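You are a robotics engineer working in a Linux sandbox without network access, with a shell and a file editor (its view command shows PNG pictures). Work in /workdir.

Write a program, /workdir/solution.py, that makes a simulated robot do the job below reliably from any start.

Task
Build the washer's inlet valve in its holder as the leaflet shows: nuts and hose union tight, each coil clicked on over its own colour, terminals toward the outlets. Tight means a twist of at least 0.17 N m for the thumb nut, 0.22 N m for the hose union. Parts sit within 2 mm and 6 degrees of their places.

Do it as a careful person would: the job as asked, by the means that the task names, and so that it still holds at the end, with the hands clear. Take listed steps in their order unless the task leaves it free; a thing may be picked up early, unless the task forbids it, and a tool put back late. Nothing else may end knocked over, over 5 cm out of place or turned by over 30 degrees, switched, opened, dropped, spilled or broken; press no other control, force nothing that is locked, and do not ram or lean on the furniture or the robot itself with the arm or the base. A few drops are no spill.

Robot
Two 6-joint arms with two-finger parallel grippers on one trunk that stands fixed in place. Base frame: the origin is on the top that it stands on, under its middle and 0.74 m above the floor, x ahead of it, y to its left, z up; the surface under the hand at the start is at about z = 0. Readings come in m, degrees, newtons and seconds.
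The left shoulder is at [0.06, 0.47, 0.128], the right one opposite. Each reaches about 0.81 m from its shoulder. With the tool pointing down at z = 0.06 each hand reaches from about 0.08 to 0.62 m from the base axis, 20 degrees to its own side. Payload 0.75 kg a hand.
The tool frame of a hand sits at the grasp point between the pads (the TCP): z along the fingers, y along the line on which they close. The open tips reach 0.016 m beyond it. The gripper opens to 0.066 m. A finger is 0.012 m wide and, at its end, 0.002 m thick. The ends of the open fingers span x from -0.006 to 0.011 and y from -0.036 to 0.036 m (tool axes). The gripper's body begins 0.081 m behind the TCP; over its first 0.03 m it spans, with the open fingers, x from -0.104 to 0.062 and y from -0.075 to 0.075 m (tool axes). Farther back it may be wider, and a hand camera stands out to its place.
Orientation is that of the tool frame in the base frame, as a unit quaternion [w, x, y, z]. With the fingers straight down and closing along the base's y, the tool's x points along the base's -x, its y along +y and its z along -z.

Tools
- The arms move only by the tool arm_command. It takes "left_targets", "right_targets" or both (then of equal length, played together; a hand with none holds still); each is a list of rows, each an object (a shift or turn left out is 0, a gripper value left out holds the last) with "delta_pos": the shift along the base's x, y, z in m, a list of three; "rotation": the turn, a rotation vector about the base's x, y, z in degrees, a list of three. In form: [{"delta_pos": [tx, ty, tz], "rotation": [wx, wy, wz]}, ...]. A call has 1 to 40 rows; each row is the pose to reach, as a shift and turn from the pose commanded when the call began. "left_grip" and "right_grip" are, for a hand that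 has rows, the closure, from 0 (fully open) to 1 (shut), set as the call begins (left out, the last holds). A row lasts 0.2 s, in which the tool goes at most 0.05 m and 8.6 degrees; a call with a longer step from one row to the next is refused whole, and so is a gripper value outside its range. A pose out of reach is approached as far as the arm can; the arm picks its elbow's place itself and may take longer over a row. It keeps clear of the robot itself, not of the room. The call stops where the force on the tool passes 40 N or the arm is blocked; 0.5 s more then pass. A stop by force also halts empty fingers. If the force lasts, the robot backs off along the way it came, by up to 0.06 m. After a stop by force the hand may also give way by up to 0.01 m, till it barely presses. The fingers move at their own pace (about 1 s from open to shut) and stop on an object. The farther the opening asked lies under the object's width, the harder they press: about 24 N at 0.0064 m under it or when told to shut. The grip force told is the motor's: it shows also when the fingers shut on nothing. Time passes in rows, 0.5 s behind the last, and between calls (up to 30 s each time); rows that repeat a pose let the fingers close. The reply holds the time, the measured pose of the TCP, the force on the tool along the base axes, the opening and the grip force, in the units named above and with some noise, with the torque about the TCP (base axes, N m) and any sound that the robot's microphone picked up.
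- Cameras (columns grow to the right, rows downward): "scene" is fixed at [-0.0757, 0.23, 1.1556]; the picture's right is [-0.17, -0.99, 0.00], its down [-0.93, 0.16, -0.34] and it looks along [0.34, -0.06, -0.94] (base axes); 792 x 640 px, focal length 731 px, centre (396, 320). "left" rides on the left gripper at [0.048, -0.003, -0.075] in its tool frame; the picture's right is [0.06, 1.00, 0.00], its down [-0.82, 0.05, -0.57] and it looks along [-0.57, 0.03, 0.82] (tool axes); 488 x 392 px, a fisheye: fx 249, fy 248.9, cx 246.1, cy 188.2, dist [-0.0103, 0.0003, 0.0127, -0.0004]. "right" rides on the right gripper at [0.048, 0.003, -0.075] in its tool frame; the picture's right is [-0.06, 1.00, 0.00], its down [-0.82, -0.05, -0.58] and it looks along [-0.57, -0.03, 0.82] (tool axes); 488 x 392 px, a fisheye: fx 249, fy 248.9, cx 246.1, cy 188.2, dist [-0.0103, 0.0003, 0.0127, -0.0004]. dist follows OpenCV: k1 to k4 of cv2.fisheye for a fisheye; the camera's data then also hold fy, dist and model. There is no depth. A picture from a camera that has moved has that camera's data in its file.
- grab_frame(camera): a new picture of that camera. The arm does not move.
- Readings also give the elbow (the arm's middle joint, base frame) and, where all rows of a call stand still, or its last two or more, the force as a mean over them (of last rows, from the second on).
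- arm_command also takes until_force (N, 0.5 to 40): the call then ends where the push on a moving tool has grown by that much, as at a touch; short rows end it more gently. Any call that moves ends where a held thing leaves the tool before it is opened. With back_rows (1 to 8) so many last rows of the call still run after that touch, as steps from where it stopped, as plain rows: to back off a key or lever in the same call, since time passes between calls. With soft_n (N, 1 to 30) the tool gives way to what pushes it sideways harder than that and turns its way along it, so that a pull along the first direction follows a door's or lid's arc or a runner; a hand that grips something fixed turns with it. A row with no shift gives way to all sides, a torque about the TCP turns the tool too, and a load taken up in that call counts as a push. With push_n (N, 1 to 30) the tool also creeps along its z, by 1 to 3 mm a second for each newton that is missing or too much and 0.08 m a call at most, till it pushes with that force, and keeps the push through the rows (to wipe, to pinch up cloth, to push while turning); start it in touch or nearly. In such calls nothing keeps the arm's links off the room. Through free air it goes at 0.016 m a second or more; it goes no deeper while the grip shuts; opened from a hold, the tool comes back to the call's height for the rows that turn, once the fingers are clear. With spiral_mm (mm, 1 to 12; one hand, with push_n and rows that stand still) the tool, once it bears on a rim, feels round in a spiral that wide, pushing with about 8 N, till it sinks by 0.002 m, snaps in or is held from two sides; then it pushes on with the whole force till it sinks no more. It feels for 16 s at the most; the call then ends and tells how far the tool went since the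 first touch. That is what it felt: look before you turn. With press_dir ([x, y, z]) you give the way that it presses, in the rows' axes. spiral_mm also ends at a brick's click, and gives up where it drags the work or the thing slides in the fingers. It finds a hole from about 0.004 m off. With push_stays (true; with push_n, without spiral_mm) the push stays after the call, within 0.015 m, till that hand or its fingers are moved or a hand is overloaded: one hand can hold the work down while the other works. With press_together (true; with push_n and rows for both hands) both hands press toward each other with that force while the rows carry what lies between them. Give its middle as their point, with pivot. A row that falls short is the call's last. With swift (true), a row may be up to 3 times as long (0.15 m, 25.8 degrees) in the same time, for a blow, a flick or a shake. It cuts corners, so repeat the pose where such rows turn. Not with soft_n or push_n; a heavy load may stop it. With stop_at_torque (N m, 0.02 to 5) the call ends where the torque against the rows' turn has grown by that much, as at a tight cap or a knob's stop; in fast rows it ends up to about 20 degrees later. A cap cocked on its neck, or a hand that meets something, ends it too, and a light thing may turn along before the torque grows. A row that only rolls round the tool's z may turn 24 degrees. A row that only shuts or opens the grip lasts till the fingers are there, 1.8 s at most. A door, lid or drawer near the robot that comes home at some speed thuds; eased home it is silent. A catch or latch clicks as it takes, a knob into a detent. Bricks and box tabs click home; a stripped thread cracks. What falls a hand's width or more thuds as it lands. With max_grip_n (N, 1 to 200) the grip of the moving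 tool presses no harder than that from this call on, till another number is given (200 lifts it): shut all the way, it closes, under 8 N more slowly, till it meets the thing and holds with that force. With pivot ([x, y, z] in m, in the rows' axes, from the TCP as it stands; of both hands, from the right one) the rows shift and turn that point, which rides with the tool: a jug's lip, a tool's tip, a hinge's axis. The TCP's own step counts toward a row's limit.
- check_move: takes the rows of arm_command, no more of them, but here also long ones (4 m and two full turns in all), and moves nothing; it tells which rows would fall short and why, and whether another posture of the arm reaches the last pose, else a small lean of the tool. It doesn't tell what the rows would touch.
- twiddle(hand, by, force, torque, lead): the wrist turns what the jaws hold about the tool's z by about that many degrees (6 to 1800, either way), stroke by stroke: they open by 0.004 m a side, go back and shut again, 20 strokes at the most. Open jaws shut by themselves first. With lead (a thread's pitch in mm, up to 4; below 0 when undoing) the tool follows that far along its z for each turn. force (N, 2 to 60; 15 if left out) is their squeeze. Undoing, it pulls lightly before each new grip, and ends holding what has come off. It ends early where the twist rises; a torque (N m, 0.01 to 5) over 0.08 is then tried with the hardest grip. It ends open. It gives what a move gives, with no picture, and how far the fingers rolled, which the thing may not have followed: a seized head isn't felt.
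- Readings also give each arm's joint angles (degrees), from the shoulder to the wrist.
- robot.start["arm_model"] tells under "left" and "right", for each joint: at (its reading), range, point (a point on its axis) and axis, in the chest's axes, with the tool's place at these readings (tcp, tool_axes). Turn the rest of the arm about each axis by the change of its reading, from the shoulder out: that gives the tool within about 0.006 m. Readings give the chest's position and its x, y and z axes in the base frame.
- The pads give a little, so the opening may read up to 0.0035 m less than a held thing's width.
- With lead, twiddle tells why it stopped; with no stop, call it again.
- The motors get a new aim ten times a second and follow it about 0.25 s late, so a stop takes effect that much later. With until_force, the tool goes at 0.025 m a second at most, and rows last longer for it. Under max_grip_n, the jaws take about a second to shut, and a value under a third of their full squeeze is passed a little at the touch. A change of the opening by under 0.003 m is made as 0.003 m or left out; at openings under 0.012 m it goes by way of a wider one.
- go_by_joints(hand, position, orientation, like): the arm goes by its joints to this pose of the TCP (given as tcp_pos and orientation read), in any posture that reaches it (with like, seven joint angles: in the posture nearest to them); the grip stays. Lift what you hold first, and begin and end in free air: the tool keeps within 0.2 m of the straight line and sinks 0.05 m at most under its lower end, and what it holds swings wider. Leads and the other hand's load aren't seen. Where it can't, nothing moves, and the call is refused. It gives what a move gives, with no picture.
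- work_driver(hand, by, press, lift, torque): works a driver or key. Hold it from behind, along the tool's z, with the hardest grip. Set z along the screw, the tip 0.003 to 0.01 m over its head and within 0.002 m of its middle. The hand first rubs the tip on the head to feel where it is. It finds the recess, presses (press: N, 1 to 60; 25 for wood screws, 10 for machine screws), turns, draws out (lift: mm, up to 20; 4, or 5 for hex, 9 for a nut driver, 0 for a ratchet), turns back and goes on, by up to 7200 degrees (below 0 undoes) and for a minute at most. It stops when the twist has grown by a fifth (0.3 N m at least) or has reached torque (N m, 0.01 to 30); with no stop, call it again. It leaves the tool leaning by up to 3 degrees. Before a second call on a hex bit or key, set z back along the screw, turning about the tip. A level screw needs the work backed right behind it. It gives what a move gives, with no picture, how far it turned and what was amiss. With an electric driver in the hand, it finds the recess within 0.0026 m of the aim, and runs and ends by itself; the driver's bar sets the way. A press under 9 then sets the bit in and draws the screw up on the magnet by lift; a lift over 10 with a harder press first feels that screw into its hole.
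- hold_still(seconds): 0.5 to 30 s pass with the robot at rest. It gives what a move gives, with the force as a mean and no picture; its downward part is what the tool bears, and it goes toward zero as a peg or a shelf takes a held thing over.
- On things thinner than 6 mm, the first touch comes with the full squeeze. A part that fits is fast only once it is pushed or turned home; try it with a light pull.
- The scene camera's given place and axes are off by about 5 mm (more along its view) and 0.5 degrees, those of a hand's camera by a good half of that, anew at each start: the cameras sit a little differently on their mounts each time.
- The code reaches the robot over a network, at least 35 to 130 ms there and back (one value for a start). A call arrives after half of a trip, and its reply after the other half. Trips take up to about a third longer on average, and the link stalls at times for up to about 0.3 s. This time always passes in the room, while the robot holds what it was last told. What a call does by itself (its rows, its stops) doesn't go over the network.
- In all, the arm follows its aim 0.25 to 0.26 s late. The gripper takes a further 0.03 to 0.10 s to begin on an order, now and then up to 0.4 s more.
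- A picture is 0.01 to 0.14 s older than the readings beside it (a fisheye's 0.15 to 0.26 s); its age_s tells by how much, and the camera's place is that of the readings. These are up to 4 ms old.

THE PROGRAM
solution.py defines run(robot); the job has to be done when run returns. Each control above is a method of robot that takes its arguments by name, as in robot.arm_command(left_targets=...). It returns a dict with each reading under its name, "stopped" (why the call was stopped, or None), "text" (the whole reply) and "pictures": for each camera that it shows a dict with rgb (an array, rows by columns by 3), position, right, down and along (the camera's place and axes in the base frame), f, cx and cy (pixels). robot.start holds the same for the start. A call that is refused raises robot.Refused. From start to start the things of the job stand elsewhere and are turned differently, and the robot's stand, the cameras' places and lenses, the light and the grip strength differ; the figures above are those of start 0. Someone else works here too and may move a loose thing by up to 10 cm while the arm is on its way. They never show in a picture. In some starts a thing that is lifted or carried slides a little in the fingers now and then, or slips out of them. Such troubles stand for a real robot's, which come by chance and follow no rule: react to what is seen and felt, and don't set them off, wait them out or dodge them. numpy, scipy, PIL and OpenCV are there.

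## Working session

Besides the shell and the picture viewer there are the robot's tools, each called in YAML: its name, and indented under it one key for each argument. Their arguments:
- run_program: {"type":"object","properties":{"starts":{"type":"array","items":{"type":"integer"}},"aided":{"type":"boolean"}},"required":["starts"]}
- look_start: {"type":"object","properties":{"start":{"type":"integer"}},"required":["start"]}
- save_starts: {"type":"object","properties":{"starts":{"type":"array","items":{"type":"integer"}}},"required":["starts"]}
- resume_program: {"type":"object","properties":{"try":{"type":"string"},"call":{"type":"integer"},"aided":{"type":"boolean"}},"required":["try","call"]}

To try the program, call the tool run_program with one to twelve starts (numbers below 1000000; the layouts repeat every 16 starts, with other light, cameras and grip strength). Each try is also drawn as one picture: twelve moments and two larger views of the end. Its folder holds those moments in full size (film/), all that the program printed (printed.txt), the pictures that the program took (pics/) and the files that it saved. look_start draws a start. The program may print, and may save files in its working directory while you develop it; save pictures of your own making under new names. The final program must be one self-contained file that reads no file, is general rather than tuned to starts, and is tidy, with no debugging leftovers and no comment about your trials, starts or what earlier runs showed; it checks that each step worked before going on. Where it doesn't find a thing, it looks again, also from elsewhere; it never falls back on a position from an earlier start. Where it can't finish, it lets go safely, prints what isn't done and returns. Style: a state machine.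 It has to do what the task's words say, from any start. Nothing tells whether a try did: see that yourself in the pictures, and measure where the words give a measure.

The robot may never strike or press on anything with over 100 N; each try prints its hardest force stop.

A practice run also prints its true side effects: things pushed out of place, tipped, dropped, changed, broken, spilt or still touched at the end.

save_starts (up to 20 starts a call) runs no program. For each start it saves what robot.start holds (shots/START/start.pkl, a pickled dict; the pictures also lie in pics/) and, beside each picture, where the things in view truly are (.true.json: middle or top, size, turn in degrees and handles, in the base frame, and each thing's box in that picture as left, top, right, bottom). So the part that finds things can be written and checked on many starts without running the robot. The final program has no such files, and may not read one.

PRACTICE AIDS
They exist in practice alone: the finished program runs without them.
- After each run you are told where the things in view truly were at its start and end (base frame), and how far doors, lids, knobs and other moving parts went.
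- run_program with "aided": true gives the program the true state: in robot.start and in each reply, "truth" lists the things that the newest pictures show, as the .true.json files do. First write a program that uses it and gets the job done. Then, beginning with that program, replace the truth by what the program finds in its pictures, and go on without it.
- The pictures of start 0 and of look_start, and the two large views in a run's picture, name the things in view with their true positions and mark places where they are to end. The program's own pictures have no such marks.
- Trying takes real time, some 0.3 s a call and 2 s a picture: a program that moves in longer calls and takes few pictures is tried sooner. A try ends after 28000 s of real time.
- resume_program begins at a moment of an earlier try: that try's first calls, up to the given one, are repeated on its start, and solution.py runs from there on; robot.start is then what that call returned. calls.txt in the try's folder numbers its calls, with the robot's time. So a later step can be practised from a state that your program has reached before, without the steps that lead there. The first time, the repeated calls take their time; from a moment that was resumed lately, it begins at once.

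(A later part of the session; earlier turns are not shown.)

```bash
cd /workdir && cat src/a_head.py src/b_shapes.py src/c_view.py src/d_arm.py
```

```text
"""Builds the washer's inlet valve in its holder."""
import copy
import re
from functools import cached_property
from itertools import product

import cv2
import numpy as np
from scipy.spatial.transform import Rotation

MM = 1e-3
DEG = np.pi / 180
EX, EY, EZ = np.eye(3)


# ---------------------------------------------------------------- geometry

def turn(vector):
    """Rotation matrix of a rotation vector in radians."""
    return cv2.Rodrigues(np.asarray(vector, float))[0]


def turn_vector(matrix):
    return Rotation.from_matrix(matrix).as_rotvec()


def squared_up(matrix):
    u, _, v = np.linalg.svd(matrix)
    return u @ v


def unit(vector):
    return vector / np.linalg.norm(vector, axis=-1, keepdims=True)


def wrapped(angle, period=2 * np.pi):
    return (angle + period / 2) % period - period / 2


class Pose:
    """A place and its axes; a @ b chains poses, a(points) maps points out of the frame."""

    def __init__(self, p=(0, 0, 0), R=None):
        self.p = np.array(p, float)
        self.R = np.eye(3) if R is None else np.array(R, float)

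    def __matmul__(self, other):
        return Pose(self.p + self.R @ other.p, self.R @ other.R)

    def __call__(self, points):
        return np.asarray(points) @ self.R.T + self.p

    @property
    def inverse(self):
        return Pose(-self.R.T @ self.p, self.R.T)

    @property
    def yaw(self):
        return np.arctan2(self.R[1, 0], self.R[0, 0])

    @property
    def tilt(self):
        return np.arccos(np.clip(self.R[2, 2], -1, 1))

    def moved(self, shift=(0, 0, 0), rotation=(0, 0, 0)):
        """Shifted, and turned about its own origin, along the outer axes."""
        return Pose(self.p + shift, turn(rotation) @ self.R)

    def raised(self, height):
        return Pose(self.p + height * EZ, self.R)

    def way_to(self, other):
        return np.r_[other.p - self.p, turn_vector(other.R @ self.R.T)]


def upright(x, y, z=0.0, yaw=0.0):
    return Pose((x, y, z), turn(yaw * EZ))


# ---------------------------------------------------------------- shapes (given in mm)

class Ring:
    """A level circle that hides nothing: the rim of a hole."""

    def __init__(self, radius, z, x=0.0, y=0.0):
        self.radius, self.centre = radius * MM, np.array([x, y, z]) * MM
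        self.corners = [self.centre]

    def edges(self, eye, step):
        return circle_points(self.centre, self.radius, EX, EY, step)

    def hides(self, eye, points):
        return np.zeros(len(points), bool)

    def distance(self, points):
        return np.full(len(points), np.inf)


class Box:
    """A block, with its upright edges rounded off by corner; rims names the faces that show level edges."""

    def __init__(self, xs, ys, zs, corner=0.0, rims=(0, 1)):
        self.low, self.high = np.sort(np.array([xs, ys, zs]) * MM, axis=1).T
        self.corner, self.rims = corner * MM, rims
        self.corners = list(product(*zip(self.low, self.high)))

    def edges(self, eye, step):
        (x0, y0, z0), (x1, y1, z1), trim = self.low, self.high, self.corner
        ends = [] if trim else [((x, y, z0), (x, y, z1)) for x in (x0, x1) for y in (y0, y1)]
        for z in np.array([z0, z1])[list(self.rims)]:
            ends += [((x0 + trim, y, z), (x1 - trim, y, z)) for y in (y0, y1)]
            ends += [((x, y0 + trim, z), (x, y1 - trim, z)) for x in (x0, x1)]
        return joined([line_points(np.array(start), np.array(end), step) for start, end in ends])

    def hides(self, eye, points):
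        ray = points - eye + 1e-12
        a, b = (self.low + SKIN - eye) / ray, (self.high - SKIN - eye) / ray
        enter, leave = np.minimum(a, b).max(1), np.maximum(a, b).min(1)
        return (enter < leave) & (enter < 1) & (leave > 0)

    def distance(self, points):
        return signed_distance(np.maximum(self.low - points, points - self.high))


class Rod:
    """A cylinder along z (or along y, at height y then); rims names the ends that show an edge."""

    def __init__(self, radius, span, x=0.0, y=0.0, rims=(0, 1), along_y=False, sides=True):
        self.radius, self.span, self.rims, self.sides = radius * MM, np.array(span) * MM, rims, sides
        self.u, self.v, self.axis = (EX, EZ, EY) if along_y else (EX, EY, EZ)
        self.foot = (x * self.u + y * self.v) * MM
        self.corners = joined(self.rim(end, 3 * MM) for end in (0, 1))[0]

    def rim(self, end, step):
        return circle_points(self.foot + self.span[end] * self.axis, self.radius, self.u, self.v, step)

    def edges(self, eye, step):
        found = [self.rim(end, step) for end in self.rims]
        a, b = (eye - self.foot) @ self.u, (eye - self.foot) @ self.v
        if self.sides and np.hypot(a, b) > 1.5 * self.radius:
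            spread = np.arccos(self.radius / np.hypot(a, b))
            for angle in np.arctan2(b, a) + np.array([-spread, spread]):
                side = self.foot + self.radius * (np.cos(angle) * self.u + np.sin(angle) * self.v)
                found.append(line_points(side + self.span[0] * self.axis, side + self.span[1] * self.axis, step))
        return joined(found)

    def hides(self, eye, points):
        axes = np.array([self.u, self.v, self.axis]).T
        start, ray = (eye - self.foot) @ axes, (points - eye) @ axes + 1e-12
        a, b = (ray[:, :2] ** 2).sum(1), ray[:, :2] @ start[:2]
        root = b * b - a * (start[:2] @ start[:2] - (self.radius - SKIN) ** 2)
        half = np.sqrt(np.maximum(root, 0))
        low, high = (self.span.min() + SKIN - start[2]) / ray[:, 2], (self.span.max() - SKIN - start[2]) / ray[:, 2]
        enter = np.maximum((-b - half) / a, np.minimum(low, high))
        leave = np.minimum((-b + half) / a, np.maximum(low, high))
        return (root > 0) & (enter < leave) & (enter < 1) & (leave > 0)

    def distance(self, points):
        u, v, along = np.array([self.u, self.v, self.axis]) @ (points - self.foot).T
        return signed_distance(np.c_[np.hypot(u, v) - self.radius, np.maximum(self.span[0] - along, along - self.span[1])])


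SKIN = 0.05 * MM


def signed_distance(beyond):
    return np.linalg.norm(np.maximum(beyond, 0), axis=1) + np.minimum(beyond.max(1), 0)


def joined(pairs):
    pairs = list(pairs) + [(np.zeros((0, 3)), np.zeros((0, 3)))]
    return np.vstack([pair[0] for pair in pairs]), np.vstack([pair[1] for pair in pairs])


def line_points(start, end, step):
    count = max(1, int(np.linalg.norm(end - start) / step + 0.377))
    share = (np.arange(count)[:, None] + 0.5) / count
    return start + share * (end - start), np.tile(unit(end - start), (count, 1))


def circle_points(centre, radius, u, v, step):
    count = max(12, int(2 * np.pi * radius / step))
    angle = np.arange(count)[:, None] * 2 * np.pi / count
    return centre + radius * (np.cos(angle) * u + np.sin(angle) * v), np.cos(angle) * v - np.sin(angle) * u


def hidden(shape, eye, points):
    """Which points (in the shape's frame) the shape hides from the eye."""
    mask = np.zeros(len(points), bool)
    for piece in shape:
        mask |= piece.hides(eye, points)
    return mask


# ---------------------------------------------------------------- pictures

def camera_pose(picture):
    return Pose(picture["position"], squared_up(np.array([picture["right"], picture["down"], picture["along"]]).T))


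class Lens:
    """Maps between a fisheye's pixels and rays in the camera's frame."""

    def __init__(self, picture):
        self.focal = np.array([picture["f"], picture["fy"]])
        self.centre = np.array([picture["cx"], picture["cy"]])
        self.dist = [float(k) for k in picture["dist"]]

    def stretch(self, angle):
        k, t = self.dist, angle * angle
        return 1 + t * (k[0] + t * (k[1] + t * (k[2] + t * k[3])))

    def pixels(self, points):
        off = np.hypot(points[..., 0], points[..., 1]) + 1e-12
        angle = np.minimum(np.arctan2(off, points[..., 2]), 1.5)
        return points[..., :2] * (angle * self.stretch(angle) / off)[..., None] * self.focal + self.centre

    def rays(self, pixels):
        flat = (np.asarray(pixels, float) - self.centre) / self.focal
        off = np.linalg.norm(flat, axis=-1, keepdims=True) + 1e-12
        angle = off
        for _ in range(8):
            angle = off / self.stretch(angle)
        return np.concatenate([flat * np.sin(angle) / off, np.cos(angle)], -1)


FINGER = ([(-0.6, 0, 16.5), (7.9, 0, 16.5), (7.9, 1.2, 16.5), (15.5, 23, -28), (15.5, 60, -28), (0, 70, -90),
           (-40, 0, -110), (-26.5, 6, -56), (-7, 0.3, -2)],
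          [(27.5, 5.5, -46), (29.5, 21, -49), (27, 26, -56), (0, 50, -90), (0, 5.5, -90)])     # outlines, in mm


class View:
    """A picture of a hand's camera, with the arm's readings at that time."""

    def __init__(self, picture, arm):
        self.arm, self.joints, self.opening = arm, arm.joints, arm.opening
        self.lens, self.rgb = Lens(picture), picture["rgb"]
        self.place()

    def place(self):
        """Works out where the camera truly was, by the arm's present calibration."""
        self.tool = self.arm.chain.pose(self.joints)
        self.pose = self.tool @ self.arm.mount
        self.__dict__.pop("clear", None)

    @cached_property
    def image(self):
        return cv2.GaussianBlur(self.rgb.astype(np.float32), (0, 0), 0.6)

    @cached_property
    def clear(self):
        """1 where neither a finger nor the lens's rim hides the scene."""
        mask = np.zeros(self.rgb.shape[:2], np.uint8)
        cv2.circle(mask, tuple(int(c) for c in self.lens.centre), int(1.04 * self.lens.focal[0]), 1, -1)
        for outline in FINGER:
            corners = np.array(outline) * MM + (0, self.opening / 2, 0)
            points = np.vstack([line_points(a, b, 3 * MM)[0] for a, b in zip(corners, np.roll(corners, -1, 0))])
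            for side in (-1, 1):
                pixels = self.lens.pixels(self.arm.mount.inverse(points * (1, side, 1)))
                cv2.fillPoly(mask, [pixels.round().astype(np.int32)], 0)
        return cv2.erode(mask, np.ones((7, 7)), borderValue=0).astype(np.float32)

    def pixels(self, points):
        return self.lens.pixels((np.asarray(points) - self.pose.p) @ self.pose.R)


def sample(image, pixels, how=cv2.INTER_LINEAR):
    """An image's values at a table of pixels (rows by columns by 2)."""
    return cv2.remap(image, pixels.astype(np.float32), None, how)


# ---------------------------------------------------------------- arms

class Trouble(Exception):
    """A step did not work out."""


POINTING_DOWN = np.diag([-1.0, 1.0, -1.0])


def hand_axes(yaw, pitch=0.0):
    """Fingers down with the camera looking along the heading yaw; pitch swings the tips that way."""
    return turn(yaw * EZ) @ turn(-pitch * EY) @ POINTING_DOWN


def heading_and_lean(axes):
    swing = np.cross(-EZ, axes[:, 2])
    lean = swing / np.sinc(np.arccos(np.clip(-axes[2, 2], -1, 1)) / np.pi)
    return Pose(R=turn(-lean) @ axes @ POINTING_DOWN).yaw, lean


class Chain:
    """The kinematics of an arm's six moving joints."""

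    def __init__(self, model, chest):
        self.used = [i for i, (low, high) in enumerate(model["range"]) if high > low]
        self.start = np.radians(model["at"])[self.used]
        self.limits = np.radians(model["range"])[self.used]
        self.points = chest(np.array(model["point"])[self.used])
        self.axes = unit(np.array(model["axis"], float)[self.used]) @ chest.R.T
        self.tool = chest @ Pose(model["tcp"], squared_up(np.array(model["tool_axes"]).T))
        self.screw = np.sign(self.axes[5] @ self.tool.R[:, 2])      # the way in which the last joint drives a screw in
        self.points[5], self.axes[5] = self.tool.p, self.screw * self.tool.R[:, 2]

    def corrected(self, offsets, shift, lean):
        """The same arm with its joints reading low by offsets, and its foot shifted and leaning."""
        shoulder = Pose(self.points[1])
        foot = shoulder.moved(shift, lean) @ shoulder.inverse
        other = copy.copy(self)
        other.start, other.points = self.start - offsets, foot(self.points)
        other.axes, other.tool = self.axes @ foot.R.T, foot @ self.tool
        return other

    def links(self, joints):
        moved, points, axes = Pose(), [], []
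        for point, axis, angle in zip(self.points, self.axes, joints - self.start):
            points.append(moved(point))
            axes.append(moved.R @ axis)
            rotation = turn(axis * angle)
            moved = moved @ Pose(point - rotation @ point, rotation)
        return moved @ self.tool, np.array(points), np.array(axes)

    def pose(self, joints):
        return self.links(joints)[0]

    def jacobian(self, joints, held=Pose()):
        tool, points, axes = self.links(joints)
        pose = tool @ held
        return pose, np.vstack([np.cross(axes, pose.p - points).T, axes.T])

    def solve(self, goal, joints):
        """The joint angles near these that give a pose, or None."""
        for _ in range(25):
            pose, jacobian = self.jacobian(joints)
            way = pose.way_to(goal)
            if np.abs(way).max() < 1e-6:
                return joints
            step = np.linalg.solve(jacobian.T @ jacobian + 1e-7 * np.eye(6), jacobian.T @ way)
            joints = joints + step * min(1, 0.3 / np.abs(step).max())
        return None


class Arm:
    """One arm. Poses are true ones: the joints' offsets and friction are allowed for here."""

    BAND = np.array([0.22, 0.62, 0.36, 0.28, 0.33, 0.28]) * DEG     # lead at which friction lets a joint go
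    SAG = np.array([[0, 1.85, 1.2, 2, 2, 0], [0, 1, 0, 0, 0, 0]]) * DEG     # per metre of the hand's and elbow's lever
    LEVERS = np.array([0.65, 0.65, 0.5, 0.2, 0.2, 0])       # the farthest that the TCP gets from each axis
    WIDEST = 0.066
    ELBOW = np.array([20, 165]) * DEG
    WRIST_BEND = 10 * DEG       # the least: a straight wrist cannot follow every turn

    def __init__(self, robot, side):
        start = robot.start
        self.robot, self.side = robot, side
        chest = Pose(start["chest position"], np.array(start["chest axes"]).T)
        self.chain = self.told = Chain(start["arm_model"][side], chest)
        self.shoulder = self.told.points[1]
        self.wrist = self.told.tool.inverse(self.told.points[4]) * EZ       # in the tool's frame
        straight = np.r_[self.told.start[:2], self.ELBOW[0], self.told.start[3:]]
        self.stretch = np.linalg.norm(self.told.pose(straight)(self.wrist) - self.shoulder)
        self.clicked = False
        self.read(start)
        self.mount = self.told_mount = self.pose.inverse @ camera_pose(start["pictures"][side])
        self.resync()
        self.commanded.R = POINTING_DOWN

    def read(self, reply):
        """Takes the joint angles that agree best with all of the readings."""
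        joints = np.radians(reply[self.side + "_joint angles"])[self.chain.used]
        w, x, y, z = reply[self.side + "_orientation"]
        told = Pose(reply[self.side + "_tcp_pos"], Rotation.from_quat([x, y, z, w]).as_matrix())
        pose, jacobian = self.told.jacobian(joints)
        weights = np.repeat([1 / (0.06 * MM), 1 / (0.06 * DEG)], 3)
        system = np.vstack([jacobian * weights[:, None], np.eye(6) / (0.035 * DEG)])
        self.joints = joints + np.linalg.lstsq(system, np.r_[pose.way_to(told) * weights, np.zeros(6)], rcond=None)[0]
        self.opening, self.squeeze, self.force, self.torque = (
            reply[self.side + name] for name in ("_opening", "_grasp_force", "_wrist_force", "_torque"))
        self.clicked |= bool(re.search("heard:.*(snap|click)", reply["text"]))
        self.reply = reply

    def resync(self):
        """Takes the commanded pose to be the one that holds the arm where it is."""
        self.extra = np.zeros(6)            # what the joints need hereabouts besides their sag
        self.note_aim(self.resting(self.joints))

    def note_aim(self, aim):
        self.aim, self.commanded = aim, self.told.pose(aim)

    def resting(self, joints):
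        """The aim at which the arm rests at these readings, with no load on its friction."""
        tool, points, axes = self.told.links(joints)
        hand, elbow = ((np.cross(weight - points, EZ) * axes).sum(1) for weight in (tool(-0.1 * EZ), points[2]))
        return joints + hand * self.SAG[0] + elbow * self.SAG[1] + np.clip(self.extra, -1.6 * DEG, 1.6 * DEG)

    @property
    def pose(self):
        return self.chain.pose(self.joints)

    def azimuth(self, point):
        return np.arctan2(point[1] - self.shoulder[1], point[0] - self.shoulder[0])

    def radius(self, point):
        return np.hypot(*(point[:2] - self.shoulder[:2]))

    def view(self):
        """A picture of the hand's camera, taken once the arm has come to rest."""
        self.wait()
        return View(self.robot.grab_frame(camera=self.side)["pictures"][self.side], self)

    def side_view(self):
        """A picture with the hand rolled by about a quarter turn."""
        angle = self.chain.screw * self.aim[5]
        aims = self.rolled(angle - np.copysign(80 * DEG, angle), 20 * DEG)
        self.send(aims[:max(self.clear_rows(aims), 0)])
        return self.view()

    def grip(self, opening):
        """Brings the fingers to an opening, or onto what lies between them."""
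        self.send([self.aim] * 2, opening)

    def relax(self, opening=None):
        """Stops pushing, and only then opens."""
        self.send(list(np.linspace(self.aim, self.resting(self.joints), 4)[1:]))
        if opening:
            self.grip(opening)

    def wait(self, seconds=0.5):
        self.read(self.robot.hold_still(seconds=seconds))

    def rows(self, aims):
        ways = [self.commanded.way_to(self.told.pose(aim)) for aim in aims]
        return [{"delta_pos": way[:3].tolist(), "rotation": np.degrees(way[3:]).tolist()} for way in ways]

    def send(self, aims, opening=None, **options):
        """Plays these joint aims as rows; tells whether they ran to their end."""
        for first in range(0, len(aims), 40):
            batch = aims[first:first + 40]
            options[self.side + "_targets"] = self.rows(batch)
            if opening is not None:
                options[self.side + "_grip"] = float(np.clip(1 - opening / self.WIDEST, 0, 1))
            self.read(self.robot.arm_command(**options))
            self.note_aim(batch[-1])
            if self.reply["stopped"] or "out of reach" in self.reply["text"]:
                self.resync()
                return False
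        return True

    def polar(self, pose):
        heading, lean = heading_and_lean(pose.R)
        azimuth = self.azimuth(pose.p)
        return np.r_[self.radius(pose.p), azimuth, pose.p[2], wrapped(heading - azimuth), turn(-azimuth * EZ) @ lean]

    def unpolar(self, values):
        radius, azimuth, z, heading = values[:4]
        swing = turn(azimuth * EZ)
        place = np.r_[(self.shoulder + radius * swing[:, 0])[:2], z]
        return Pose(place, swing @ turn(values[4:]) @ hand_axes(heading))

    def plan(self, goals, pace):
        """Joint readings, one a row, on a way through these poses."""
        path = [self.joints]
        for goal in goals:
            path += self.arc(path[-1], goal, pace) or self.swing(path[-1], goal, pace)
            path += path[-1:] * (goal is not goals[-1])     # a pause keeps the arm from cutting the corner
        return np.array(path[1:])

    def arc(self, joints, goal, pace):
        """The way round the shoulder to a pose, or None where the arm cannot follow it."""
        a, b, path = self.polar(self.chain.pose(joints)), self.polar(goal), []
        length = np.linalg.norm([b[0] - a[0], max(a[0], b[0]) * (b[1] - a[1]), b[2] - a[2]])
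        angle = abs(b[1] - a[1] + b[3] - a[3]) + np.linalg.norm(b[4:] - a[4:]) + 0.5 * abs(b[1] - a[1])
        count = int(max(length / pace, angle / (6.5 * DEG))) + 1
        for share in np.arange(1, count + 1) / count:
            before, joints = joints, self.chain.solve(self.unpolar(a + share * (b - a)), joints)
            if joints is None or not self.allows(joints, DEG) or np.abs(joints - before).max() > 20 * DEG:
                return None
            path.append(joints)
        return path

    def swing(self, joints, goal, pace):
        """The way to a pose with each joint turning evenly."""
        end = self.posture(goal, DEG)
        if end is None:
            raise Trouble("a pose is out of the %s arm's reach" % self.side)
        say("SWING", np.degrees(joints).round().tolist(), np.degrees(end).round().tolist())  # DEV
        change = np.abs(end - joints)
        count = int(max(change @ self.LEVERS / pace, change.sum() / (6.5 * DEG))) + 1
        return list(np.linspace(joints, end, count + 1)[1:])

    def posture(self, pose, margin=6 * DEG):
        """The joint readings at a pose, or None where it is out of reach."""
        joints = self.chain.start
        if np.linalg.norm(pose(self.wrist) - self.shoulder) > self.stretch:
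            return None
        a, b = self.polar(self.chain.pose(joints)), self.polar(pose)
        for share in (0.5, 1):
            joints = self.chain.solve(self.unpolar(a + share * (b - a)), joints)
            if joints is None:
                return None
        return joints if self.allows(joints, margin) else None

    def way_up(self, pose, height):
        """Poses from this one up to a height: straight up as far as the arm reaches, then toward an easier posture."""
        if pose.p[2] > height:
            return []
        place, way = self.polar(pose), []
        for z in np.linspace(place[2], height, 7)[1:]:
            below, place = place, np.r_[place[:2], z, place[3:]]
            for step in range(30):
                pose = self.unpolar(place)
                if self.posture(pose, 3 * DEG) is not None:
                    break
                place[0] += 3 * MM * np.sign(0.38 - self.radius(pose(self.wrist)))
                place[3:] *= 1 if 3 * MM * step < z - below[2] else 0.97
            if place[0] != below[0] and not way:
                way.append(below)
        return [self.unpolar(values) for values in way + [place]]

    def allows(self, joints, margin):
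        low, high = self.chain.limits.T.copy()
        (low[2], high[2]), low[4] = self.ELBOW, self.WRIST_BEND
        return bool(((joints > low + margin) & (joints < high - margin)).all())

    def clear_rows(self, aims):
        """Asks the robot how many of these aims the arm can follow without meeting the robot itself."""
        answer = self.robot.check_move(**{self.side + "_targets": self.rows(aims)})
        short = re.search(r"fall short: rows? (\d+)", answer["text"])
        return int(short[1]) - 2 if short else len(aims)

    def move(self, *goals, pace=0.035, opening=None, free=True):
        """Goes through these poses. free tells that nothing is touched, so that the arm can learn from its miss."""
        if not goals:
            return
        path = self.plan(goals, pace)
        before = path[-2] if len(path) > 1 else self.joints
        path = np.vstack([path[:-1], before + np.outer([0.6, 0.88, 1], path[-1] - before)])
        recent = path - np.vstack([np.tile(self.joints, (4, 1)), path])[:len(path)]
        way = np.clip(recent / (0.15 * DEG), -1, 1)
        self.extra *= np.exp(-np.linalg.norm((path[-1] - self.joints)[:5]) / (25 * DEG))
        aims = [self.resting(joints) + lead for joints, lead in zip(path, way * self.BAND)]
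        if not self.send(aims + [aims[-1], self.resting(path[-1])], opening):
            raise Trouble("the %s arm was stopped: %s" % (self.side, self.reply["stopped"] or "out of reach"))
        if free:
            short = (path[-1] - self.joints) * (np.abs(way[-1]) > 0.9)
            self.extra += 0.6 * short
            self.note_aim(self.aim - 0.2 * short)

    def rolled(self, to, pace):
        """Aims that turn the last joint alone to an angle, which counts the way that drives a screw in."""
        goal = np.r_[self.aim[:5], self.chain.screw * to]
        return list(np.linspace(self.aim, goal, int(abs(goal[5] - self.aim[5]) / pace) + 2)[1:])

    def roll_range(self):
        """The angles between which the open hand can roll where it is."""
        self.send(self.rolled(0, 22 * DEG))
        ends = []
        for end in (-160 * DEG, 160 * DEG):
            aims = [self.aim] + self.rolled(end, 10 * DEG)
            ends.append(self.chain.screw * aims[max(self.clear_rows(aims[1:]), 0)][5])
        return ends

    def twist(self, to, pace, torque):
        """Rolls toward an angle; tells whether it met that torque on the way."""
        if self.send(self.rolled(to, pace), stop_at_torque=torque):
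            return False
        if "torque" not in str(self.reply["stopped"]):
            raise Trouble("the %s hand was stopped: %s" % (self.side, self.reply["stopped"]))
        return True

    def nudge(self, change):
        """Shifts some joints by a little, while friction keeps the others where they are."""
        before, way = self.joints, np.sign(change)
        rest = self.resting(before + change)
        self.send([rest + way * self.BAND / 2] * 2 + [rest])
        short = way * (before + change - self.joints)
        stuck = way * (self.joints - before) < 0.025 * DEG
        self.extra += way * np.where(stuck, np.maximum(0.5 * short, 0) + 0.07 * DEG, 0.5 * short)

    def dip(self, depth):
        """Lowers the hand by the shoulder alone, so that the other joints keep their places; it presses but lightly."""
        goal = self.joints - depth / self.chain.jacobian(self.joints)[1][2, 1] * np.eye(6)[1]
        way = np.sign(goal - self.joints)
        for more in (0.1 * DEG, 0.55 * DEG):
            short = way @ (goal - self.joints)
            if short > 0.2 * DEG:
                peak = self.resting(goal) + way * (self.BAND + more)
                self.send([peak - way * short * share for share in (0.6, 0.3, 0, 0)] + [peak - way * self.BAND])

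    def bear_down(self, depth):
        """Aims the shoulder so far past its friction that the hand presses lightly, and follows down by that depth."""
        change = -depth / self.chain.jacobian(self.joints)[1][2, 1]
        shoulder = self.resting(self.joints)[1] + change + np.sign(change) * self.BAND[1]
        self.send([np.r_[self.aim[0], shoulder, self.aim[2:]]])

    def push(self, pose, force):
        """Presses the tool down on a pose, harder and harder, till something clicks or it bears that force."""
        for lead in np.arange(pose.p[2] - self.pose.p[2] + 4 * MM, 2 * MM * force, 3 * MM):
            joints = self.chain.solve(pose.raised(-lead), self.joints)
            if joints is None or not self.send([self.resting(joints)] * 2) or self.clicked or self.force[2] > force:
                break
        self.relax()

    def settle(self, goal, held=Pose(), side=0.6 * MM, height=1.0 * MM, yaw=1.0 * DEG, above=0.0):
        """Nudges till the frame held (in the tool's) lies about that near the goal, or else that far above it, on the
        arc along which the shoulder alone will lower it there."""
        scale = np.diag(1 / np.array([side, side, height, 0.9 * DEG, 0.9 * DEG, yaw]))
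        for attempt in range(18):
            pose, jacobian = self.chain.jacobian(self.joints, held)
            arc = jacobian[:, 1] / jacobian[2, 1] * (above > 0)
            scale[:2, 2] = -arc[:2] / side
            error = scale @ (pose.way_to(goal) + above * arc)
            self.tries = attempt  # DEV
            if max(np.hypot(*error[:2]), abs(error[2]), np.hypot(*error[3:5]), abs(error[5])) < 1 + attempt / 20:
                break
            self.nudge(fewest_joints(scale @ jacobian, error))


def fewest_joints(jacobian, error):
    """A small joint change that brings a scaled error well under one, moving as few joints as it can."""
    def best(chosen):
        part = jacobian[:, chosen]
        change = np.zeros(6)
        change[chosen] = np.linalg.solve(part.T @ part + np.eye(len(chosen)) / (2 * DEG) ** 2, part.T @ error)
        return np.linalg.norm(error - jacobian @ change), change

    chosen = list(range(6))
    while len(chosen) > 1:
        fewer = min(([j for j in chosen if j != drop] for drop in chosen), key=lambda rest: best(rest)[0])
        if best(fewer)[0] > 0.75:
            break
        chosen = fewer
    return best(chosen)[1]
```

```bash
cd /workdir && cat src/e_calib.py src/f_kinds.py src/g_see.py
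```

```text
# ---------------------------------------------------------------- calibration on the table's texture

CELL = 0.7 * MM
PATCH = 20


def table_colour(views):
    """The table fills most of the views, so its colour is their usual one."""
    return np.median(np.vstack([view.image[::4, ::4][view.clear[::4, ::4] > 0] for view in views]), 0)


def table_mask(colours, arm):
    """1 for the colours that this arm's camera gives the bare table, in light or shade."""
    red, green, blue = np.moveaxis(np.log((colours + 3) / arm.table_colour), -1, 0)
    tint = np.log(arm.table_colour[2] / arm.table_colour[0])
    bare = (blue - red > -0.55 * tint) & (blue - red < 0.6) & (blue - green < 0.35) & (blue - green > -0.15) & (blue > -0.8)
    return bare.astype(np.float32)


class TableMap:
    """The table's fine texture in a view, as seen from straight above on a grid that all views share."""

    SIZE = 640

    def __init__(self, view):
        middle = view.pose.p + 0.3 * view.pose.p[2] * view.pose.R[:, 2]
        self.corner = np.round(middle[:2] / CELL).astype(int) - self.SIZE // 2
        x, y = np.meshgrid(*(CELL * (self.corner[:, None] + np.arange(self.SIZE))), indexing="ij")
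        points = np.stack([x, y, 0 * x], -1)
        pixels = view.pixels(points)
        bare = cv2.erode(table_mask(view.image, view.arm), np.ones((7, 7))) * view.clear
        sharp = ((points - view.pose.p) ** 2).sum(2) < 0.45 * view.pose.p[2]
        valid = ((sample(bare, pixels) > 0.99) & sharp).astype(np.float32)
        shade = sample(np.log(view.image.sum(2) + 1), pixels) * valid
        fine, coarse = (cv2.GaussianBlur(shade, (0, 0), s) / (cv2.GaussianBlur(valid, (0, 0), s) + 1e-6)
                        for s in (1.2, 5))
        self.texture = (fine - coarse) * valid
        self.cover = cv2.blur(valid, (2 * PATCH + 1,) * 2) > 0.97

    def covers(self, cell, margin):
        i, j = cell - self.corner
        return min(i, j) >= margin and max(i, j) < self.SIZE - margin and self.cover[i, j]

    def patch(self, cell, half):
        i, j = cell - self.corner
        return self.texture[i - half:i + half + 1, j - half:j + half + 1]


def peak_offset(before, at, after):
    return 0.5 * (before - after) / np.minimum(before - 2 * at + after, -1e-9)


def match_table(views, search):
    """Pairs of views, and their pairs of rays, that show the same spot of the table."""
    maps, pairs, rays = [TableMap(view) for view in views], [], []
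    low, high = np.min([m.corner for m in maps], 0), np.max([m.corner for m in maps], 0) + TableMap.SIZE
    for cell in np.stack(np.meshgrid(*map(np.arange, low, high, (30, 30))), -1).reshape(-1, 2):
        seen = [k for k, m in enumerate(maps) if m.covers(cell, PATCH + search)]
        if len(seen) < 2:
            continue
        spot = np.r_[cell * CELL, 0]
        a = min(seen, key=lambda k: np.linalg.norm(views[k].pose.p - spot))
        for b in seen:
            if b == a:
                continue
            score = cv2.matchTemplate(maps[b].patch(cell, PATCH + search), maps[a].patch(cell, PATCH),
                                      cv2.TM_CCOEFF_NORMED)
            i, j = np.unravel_index(score.argmax(), score.shape)
            if score[i, j] > 0.55 and 0 < min(i, j) and max(i, j) < 2 * search:
                shift = [i + peak_offset(*score[i - 1:i + 2, j]), j + peak_offset(*score[i, j - 1:j + 2]), search]
                pairs.append((a, b))
                rays.append((views[a].pose.inverse(spot), views[b].pose.inverse(spot + (np.array(shift) - search) * CELL)))
    return np.array(pairs), unit(np.array(rays).reshape(-1, 2, 3))


def match_equations(poses, pairs, rays, scale):
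    """Normal equations for small moves of the cameras that bring matched rays together, and the misses in pixels."""
    places, axes = np.array([pose.p for pose in poses]), np.array([pose.R for pose in poses])

    def misses(moves):
        p = [places[pairs[:, k]] + moves[6 * k:6 * k + 3] for k in (0, 1)]
        R = [(turn(moves[6 * k + 3:6 * k + 6]) @ axes)[pairs[:, k]] for k in (0, 1)]
        ray = np.einsum("nij,nj->ni", R[0], rays[:, 0])
        spots = p[0] - ray * (p[0][:, 2:] / ray[:, 2:])
        return 250 * (unit(np.einsum("nji,nj->ni", R[1], spots - p[1])) - rays[:, 1])

    miss = misses(np.zeros(12))
    slopes = np.stack([(misses(1e-6 * e) - miss) / 1e-6 for e in np.eye(12)], -1)
    jacobian = np.zeros((len(pairs), 3, len(poses), 6))
    for k in (0, 1):
        jacobian[np.arange(len(pairs)), :, pairs[:, k]] = slopes[..., 6 * k:6 * k + 6]
    jacobian, size = jacobian.reshape(miss.size, -1), np.linalg.norm(miss, axis=1)
    weighted = jacobian.T / np.repeat(0.3 ** 2 * (1 + (size / scale) ** 2), 3)
    return weighted @ jacobian, weighted @ miss.ravel(), size


ARM_ERRORS = np.r_[[2 * DEG] * 6, [2 * MM] * 3, [0.3 * DEG] * 2, [3 * MM] * 3, [0.3 * DEG] * 3]
READING_ERRORS = np.repeat([0.15 * MM, 0.05 * DEG], 3)


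def with_errors(arm, errors):
    """The chain and the camera's mount under errors of the joints, of the foot and of the mount."""
    chain = arm.told.corrected(errors[:6], errors[6:9], np.r_[errors[9:11], 0])
    return chain, arm.told_mount.moved(errors[11:14], errors[14:])


def calibrate(arms, views):
    """Corrects the arms' chains and mounts so that all views agree; returns each arm's count of good matches."""
    for arm in arms:
        arm.table_colour = table_colour([view for view in views if view.arm is arm])
    count = len(ARM_ERRORS)
    owner = np.array([arms.index(view.arm) for view in views])
    spread = np.r_[np.tile(ARM_ERRORS, len(arms)), np.tile(READING_ERRORS, len(views))]
    values = np.zeros(len(spread))
    errors, wobble = values[:count * len(arms)].reshape(-1, count), values[count * len(arms):].reshape(-1, 6)

    def cameras(change):
        settings = [with_errors(arm, own + change) for arm, own in zip(arms, errors)]
        return [settings[k][0].pose(view.joints) @ settings[k][1] for view, k in zip(views, owner)]

    for search, noise in ((48, 1.5), (10, 0.7), (4, 0.4)):
        pairs, rays = match_table(views, search)
        if len(pairs) < 30:
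            return [0] * len(arms)
        poses = cameras(0)
        effect = np.zeros((len(views), 6, len(arms), count))
        for column, change in enumerate(1e-6 * np.eye(count)):
            effect[np.arange(len(views)), :, owner, column] = [a.way_to(b) / 1e-6 for a, b in zip(poses, cameras(change))]
        effect = np.hstack([effect.reshape(wobble.size, -1), np.eye(wobble.size)])
        for scale in np.geomspace(search / 2, noise, 10):
            poses = [pose.moved(way[:3], way[3:]) for pose, way in zip(cameras(0), wobble)]
            normal, pull, size = match_equations(poses, pairs, rays, scale)
            values -= np.linalg.solve(effect.T @ normal @ effect + np.diag(spread ** -2),
                                      effect.T @ pull + values / spread ** 2)
        for arm, own in zip(arms, errors):
            arm.chain, arm.mount = with_errors(arm, own)
        for view in views:
            view.place()
    calibrate.info = errors, wobble, size  # DEV
    return [int(((size < 1) & (owner[pairs] == k).all(1)).sum()) for k in range(len(arms))]


# ---------------------------------------------------------------- the things of the job

class Kind:
    """A kind of thing: its shape, spots (mm) that show its colour, and the turns (degrees) by which it may fall over."""

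    def __init__(self, name, shape, spots, period=0, step=1.5, falls=()):
        self.name, self.shape, self.spots = name, shape, np.array(spots, float) * MM
        self.period = period * DEG          # the turn after which it looks the same; 0 if round
        self.step, self.scale = step * MM, np.ones(3)
        self.corners = np.vstack([piece.corners for piece in shape])
        self.radius, self.height = np.hypot(*self.corners[:, :2].T).max(), self.corners[:, 2].max()
        self.stances = [Pose()] + [self.grounded(self.centred(turn(fall * DEG))) for fall in falls]

    def centred(self, axes, place=np.zeros(3)):
        """Its pose when it is turned so and has its middle at that place."""
        return Pose(place - axes[:, 2] * self.height / 2, axes)

    def flipped(self, pose):
        """That pose with top and bottom changing places."""
        return pose @ Pose(self.height * EZ, turn(np.pi * EY))

    def grounded(self, pose):
        """That pose, brought up or down till it touches the table."""
        return pose.raised(-pose(self.corners)[:, 2].min())

    def squashed(self, share):
        """The same kind, pressed together along its y to this share of its width."""
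        other = copy.copy(self)
        other.scale = np.array([1, share, 1])
        return other

    def edges(self, eye):
        """Points on the edges that it shows to the eye, and the edges' directions there."""
        eye = eye / self.scale
        points, ways = joined(piece.edges(eye, self.step) for piece in self.shape)
        shown = ~hidden(self.shape, eye, points)
        return points[shown] * self.scale, unit(ways[shown] * self.scale)

    def alike(self, pose):
        """The poses in which it looks as in this one."""
        return [pose @ upright(0, 0, 0, yaw) for yaw in np.arange(0, 359 * DEG, self.period or 15 * DEG)]


def spots_round(radius, z):
    return [(radius * np.cos(a), radius * np.sin(a), z) for a in np.arange(8) * np.pi / 4]


BORES = (-40, 0, 40)
STUDS = (-80, 80)
INLET = 62

HOLDER = Kind("holder", [Box((-118, 118), (-73, 73), (0, 11.8)), Box((-20, 20), (-71, -61), (11.8, 22))]
              + [Ring(3, 12, x, y) for x in (-100, 100) for y in (-60, 60)]
              + [Box((s * 97.7, s * 108), (-45, 15), (11.8, 24.8), rims=(1,)) for s in (-1, 1)]
              + [Box((s * 64, s * 94.7), (-15 + t * 21.5, -15 + t * 30), (11.8, 24.8), rims=(1,))
                 for s in (-1, 1) for t in (-1, 1)],
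              [(x, y, 12) for x in (-40, 0, 40) for y in (-30, 0, 30, 55)], 360, 4)
BODY = Kind("body", [Box((-94, 94), (-18, 18), (0, 23.8), 2), Box((-16, 16), (18, 77.7), (0, 17), 2),
                     Rod(13, (17, 45.1), 0, INLET, rims=(1,)), Ring(9.3, 45.1, 0, INLET)]
            + [piece for x in BORES for piece in (
                Ring(12.1, 23.8, x), Rod(6.6, (-25.5, -18), x, 8.5, rims=(0,), along_y=True),
                Rod(5.6, (-40, -25.5), x, 8.5, rims=(0,), along_y=True))]
            + [piece for x in STUDS for piece in (
                Box((x - 12, x + 12), (-12, 12), (23.8, 27.8), rims=(1,)), Rod(3, (27.8, 47.3), x, rims=(1,)))],
            [(x, y, 24) for x in (-60, -20, 20, 60) for y in (-12, 12)], 360, 2.5)
DIAPHRAGM = Kind("diaphragm", [Rod(11.5, (0, 3)), Rod(6, (3, 15.7), rims=(1,)), Ring(4, 15.7)],
                 spots_round(9.5, 3), falls=(113 * EY, 180 * EY))
RACK = Kind("rack", [Box((-85, 85), (-20, 20), (0, 14))], [(x, 13, 14) for x in (-45, 0, 45)], 180, 4)
STAND = Kind("stand", [Box((s * 54, s * 66), (-24.5, 24.5), (0, 14)) for s in (-1, 1)], [], 180, 4)
PLUNGER = Kind("plunger", [Rod(3.5, (0.6, 29.4)), Ring(2.8, 0), Ring(2.8, 30)], [(0, 0, 30)], step=0.6, falls=(90 * EY,))
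TUBE = Kind("guide tube", [Rod(11.5, (0, 4.5), rims=(0,)), Rod(15, (4.5, 8.4)), Rod(8.65, (8.4, 41), rims=(1,))],
            spots_round(4, 42), falls=(101 * EY, 180 * EY))
PLATE = Kind("clamp plate", [Box((-92.5, 92.5), (-16, 16), (0, 3.8), 5)] + [Ring(10.2, 3.8, x) for x in BORES]
             + [Ring(4.2, 3.8, x) for x in STUDS], [(x, y, 4) for x in (-60, -20, 20, 60) for y in (-9, 9)], 180, 2.5)
NUT = Kind("thumb nut", [Rod(6.9, (0, 3.4), rims=(0,)), Rod(10.9, (3.4, 13.8)), Ring(3, 13.8), Ring(3.6, 0)],
           spots_round(7, 14), falls=(90 * EY, 180 * EY))
STRAINER = Kind("strainer", [Rod(8.6, (0, 13), rims=(0,)), Rod(12, (13, 15.3)), Rod(6, (15.3, 27), rims=(1,)),
                             Ring(3.6, 27)], spots_round(9.5, 15.3), falls=(75 * EY, 117 * EY, 180 * EY))
SEAL = Kind("seal", [Rod(11, (0, 0.9), rims=(), sides=False), Rod(11.9, (0.9, 4.8)), Ring(6.9, 4.8)], spots_round(9.5, 5))
UNION = Kind("hose union", [Rod(17.5, (0, 19)), Rod(8.5, (19, 42.3), rims=(1,)), Ring(6.6, 42.3), Ring(13.5, 0)],
             spots_round(14, 19), falls=(90 * EY, 111 * EY, 180 * EY))
COIL = Kind("coil", [Box((-15.1, 15.1), (-15.1, 15.1), (0, 26.1), 4), Ring(9.1, 26.1), Ring(9.1, 0),
                     Box((-8.9, 8.9), (-22.8, -15), (4, 17.8))]
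            + [Box((s * 1.7, s * 7), (-19.5, -18.6), (17.8, 25), rims=(1,)) for s in (-1, 1)],
            spots_round(12, 26), 360, falls=(90 * EY, -90 * EY, 180 * EY, 90 * EX, -90 * EX))


class Thing:
    def __init__(self, kind, pose, support=1.0):
        self.kind, self.pose, self.support = kind, pose, support

    def hides(self, eye, points):
        inward = self.pose.inverse
        return hidden(self.kind.shape, inward(eye), inward(points))

    def distance(self, points):
        points = self.pose.inverse(points)
        return np.min([piece.distance(points) for piece in self.kind.shape], 0)

    def neighbours(self, things):
        return [other for other in things if other is not self
                and np.linalg.norm(other.pose.p - self.pose.p) < other.kind.radius + self.kind.radius + 0.05]

    @property
    def top(self):
        return self.pose(self.kind.corners)[:, 2].max()

    @property
    def bottom(self):
        return self.pose(self.kind.corners)[:, 2].min()

    @property
    def middle(self):
        return self.pose(self.kind.height / 2 * EZ)

    @property
    def fallen(self):
        return self.pose.tilt > 30 * DEG


# ---------------------------------------------------------------- finding things by their edges

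def in_sight(view, points, blockers=()):
    """The points' pixels, and which of them nothing is known to hide."""
    pixels = view.pixels(points)
    shown = sample(view.clear, pixels[None])[0] > 0.99
    for thing in blockers:
        shown &= ~thing.hides(view.pose.p, points)
    return pixels, shown


def nearest_edges(view, pixels, normals, reach):
    """How many pixels along each normal the likeliest edge lies, and how sure an edge it is (0 to 1)."""
    steps = np.arange(-reach - 1.5, reach + 1.51, 0.5)
    lines = pixels[:, None] + steps[:, None] * normals[:, None]
    along = normals[:, None, ::-1] * (1, -1)
    profile = sum(sample(view.image, lines + k * along, cv2.INTER_CUBIC) for k in (-1, 0, 1)) / 3
    slope = np.linalg.norm(profile[:, 2:] - profile[:, :-2], axis=2)
    before, at, after = slope[:, :-2], slope[:, 1:-1], slope[:, 2:]
    merit = np.sqrt(at) * (at >= before) * (at > after) * np.exp(-0.85 * (steps[2:-2] / reach) ** 2)
    best = np.arange(len(pixels)), merit.argmax(1)
    contrast = at[best] * (merit[best] > 0) / (profile[:, 2:-2].mean(2)[best] + 60)
    offsets = steps[2:-2][best[1]] + 0.5 * np.clip(peak_offset(before[best], at[best], after[best]), -1, 1)
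    return offsets, np.clip(contrast / 0.14, 0, 1) ** 2


FLAT = np.array([10 * MM, 10 * MM, 0.2 * MM, 0.1 * DEG, 0.1 * DEG, 10 * DEG])


def fit(kind, pose, views, spread=FLAT, reaches=(4, 3, 2, 1.5, 1.5), blockers=(), axes=np.eye(3)):
    """The thing near this pose whose edges lie best on those in the views; spread (along axes) holds it back."""
    both = np.kron(np.eye(2), axes)
    stiffness, guess, support = both @ np.diag(spread ** -2.0) @ both.T, pose, 0.0
    if not kind.period:
        stiffness[3:, 3:] += np.outer(pose.R[:, 2], pose.R[:, 2]) / (0.1 * DEG) ** 2
    for reach in reaches:
        normal, pull, found, sought = stiffness.copy(), stiffness @ pose.way_to(guess), 0.0, 0
        for view in views:
            points, ways = kind.edges(pose.inverse(view.pose.p))
            points, ways = pose(points), ways @ pose.R.T
            pixels, shown = in_sight(view, points, blockers)
            if shown.sum() < 6:
                continue
            points, ways, pixels = points[shown], ways[shown], pixels[shown]
            slopes = np.stack([view.pixels(points + 1e-5 * axis) - pixels for axis in np.eye(3)], 1) / 1e-5
            along = np.einsum("nk,nkc->nc", ways, slopes)
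            normals = unit(along[:, ::-1] * (1, -1) + 1e-9)
            offsets, sure = nearest_edges(view, pixels, normals, reach)
            shift = np.einsum("nkc,nc->nk", slopes, normals)
            jacobian = np.hstack([shift, np.cross(points - pose.p, shift)])
            share = np.minimum(np.linalg.norm(along, axis=1) * kind.step / 3, 1)
            weights = share * sure / (1 + (offsets / (0.3 * reach + 0.2)) ** 2) ** 2
            normal += jacobian.T @ (jacobian * weights[:, None])
            pull += jacobian.T @ (weights * offsets)
            found, sought = found + (share * sure * np.exp(-offsets ** 2)).sum(), sought + share.sum()
        way = np.linalg.solve(normal, pull)
        pose, support = pose.moved(way[:3], way[3:]), found / (sought + 5)
    return Thing(kind, pose, support)


def best_fit(kind, poses, views, spread=FLAT, **options):
    """The best of the fits that begin at each of these poses."""
    return max((fit(kind, pose, views, spread, **options) for pose in poses), key=lambda thing: thing.support)


def fit_around(kind, pose, views, blockers):
    """The best fit within some millimetres of a pose."""
    starts = [pose.moved((x * MM, y * MM, 0)) for x, y in product((-5, -2.5, 0, 2.5, 5), repeat=2)]
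    rough = best_fit(kind, starts, views, reaches=(3, 2), blockers=blockers)
    return fit(kind, rough.pose, views, reaches=(2, 1.5, 1.5), blockers=blockers)


def colours_at(view, points, blockers):
    """The colours of those points that are in sight."""
    pixels, shown = in_sight(view, points, blockers)
    return sample(view.image, pixels[None])[0][shown]


def colour_of(thing, views, spots=None, blockers=()):
    """The usual colour at a thing's spots, in shares of the table's."""
    points = thing.pose(thing.kind.spots if spots is None else np.array(spots) * MM)
    colours = np.vstack([colours_at(view, points, blockers) / view.arm.table_colour for view in views])
    return np.median(colours, 0) if len(colours) else np.ones(3)


class EdgeMaps:
    """Level edges on which the views agree, as maps of a part of the table, one for each height asked for."""

    CELL, LAYER = 1.25 * MM, 4 * MM
    NEAR = 0.24         # how far from a camera's foot its picture is used

    def __init__(self, views, low, high):
        self.views, self.low, self.maps = views, np.array(low), {}
        self.size = np.ceil((np.array(high) - low) / self.CELL).astype(int)

    def at(self, height):
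        """Edges as complex numbers whose angle is twice that of their normals."""
        level = round(height / MM)
        if level not in self.maps:
            total, weight = np.zeros(self.size, np.complex64), np.full(self.size, 1e-3, np.float32)
            for view in self.views:
                middle = (view.pose.p[:2] + 0.05 * view.pose.R[:2, 2] - self.low) / self.CELL
                first, last = (np.clip(middle + s * self.NEAR / self.CELL, 0, self.size).astype(int) for s in (-1, 1))
                if (last - first).min() < 8:
                    continue
                x, y = np.meshgrid(*(self.low[k] + self.CELL * np.arange(first[k], last[k]) for k in (0, 1)), indexing="ij")
                points = np.stack([x, y, 0 * x + level * MM], -1)
                pixels = view.pixels(points)
                shade = np.log(sample(view.image, pixels) + 25)
                gx, gy = (cv2.Sobel(shade, -1, k, 1 - k, scale=1 / 8) for k in (0, 1))
                edges = ((gx + 1j * gy) ** 2).sum(2) / ((gx * gx + gy * gy).sum(2) + 0.07 ** 2)
                drop, squared = view.pose.p[2] - level * MM, ((points - view.pose.p) ** 2).sum(2)
                trust = sample(view.clear, pixels) * (0.15 * drop / np.maximum(squared, 0.15 * drop)) ** 2
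                window = np.s_[first[0]:last[0], first[1]:last[1]]
                total[window] += trust * edges
                weight[window] += trust
            self.maps[level] = total / (weight + 0.05)
        return self.maps[level]

    def candidates(self, kind, stance, count):
        """The likeliest poses of a kind of thing that rests as in this one, each with its score."""
        pooled = 2 if kind.radius > 50 * MM else 1
        cell = pooled * self.CELL
        points, ways = kind.edges(stance.inverse(EZ))
        points, ways = stance(points), ways @ stance.R.T
        reach = np.hypot(*points[:, :2].T).max()
        half, levels, layers = int(reach / cell) + 2, np.round(points[:, 2] / self.LAYER), []
        for level in np.unique(levels):
            chosen = (levels == level) & (np.abs(ways[:, 2]) < 0.6)
            if chosen.sum() > 2:
                edges = self.at(points[chosen, 2].mean())
                parts = [cv2.blur(part.copy(), (2 * pooled - 1,) * 2)[::pooled, ::pooled].copy() for part in (edges.real, edges.imag)]
                layers.append((points[chosen, :2] @ (1, 1j), ways[chosen, :2] @ (1j, -1), parts))
        best, best_yaw = np.zeros((2,) + layers[0][2][0].shape, np.float32)
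        period = 2 * np.pi if np.sin(stance.tilt) > 0.1 else kind.period
        for yaw in np.arange(0, period or 1e-9, min(2 * cell / reach, 10 * DEG)):
            score = 0
            for places, normals, parts in layers:
                places, pattern = places * np.exp(1j * yaw) / cell, np.zeros((2 * half + 1,) * 2, np.complex64)
                cells = tuple(np.round(part).astype(int) + half for part in (places.real, places.imag))
                np.add.at(pattern, cells, (normals * np.exp(1j * yaw)) ** 2)
                score += sum(cv2.filter2D(edges, -1, part.copy(), borderType=cv2.BORDER_CONSTANT)
                             for edges, part in zip(parts, (pattern.real, pattern.imag)))
            best_yaw[score > best] = yaw
            best = np.maximum(best, score)
        found, total = [], sum(len(layer[0]) for layer in layers)
        for _ in range(count):
            i, j = np.unravel_index(best.argmax(), best.shape)
            found.append((best[i, j] / total, upright(*(self.low + cell * np.array([i, j])), 0, best_yaw[i, j]) @ stance))
            cv2.circle(best, (int(j), int(i)), int(12 * MM / cell), -1, -1)
        return found


def best_views(kind, pose, views, count=6):
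    """The views that show a thing there largest and most fully."""
    def merit(view):
        return in_sight(view, pose(kind.corners))[1].mean() ** 2 / np.linalg.norm(view.pose.p - pose.p) ** 2

    return sorted(views, key=merit, reverse=True)[:count]
```

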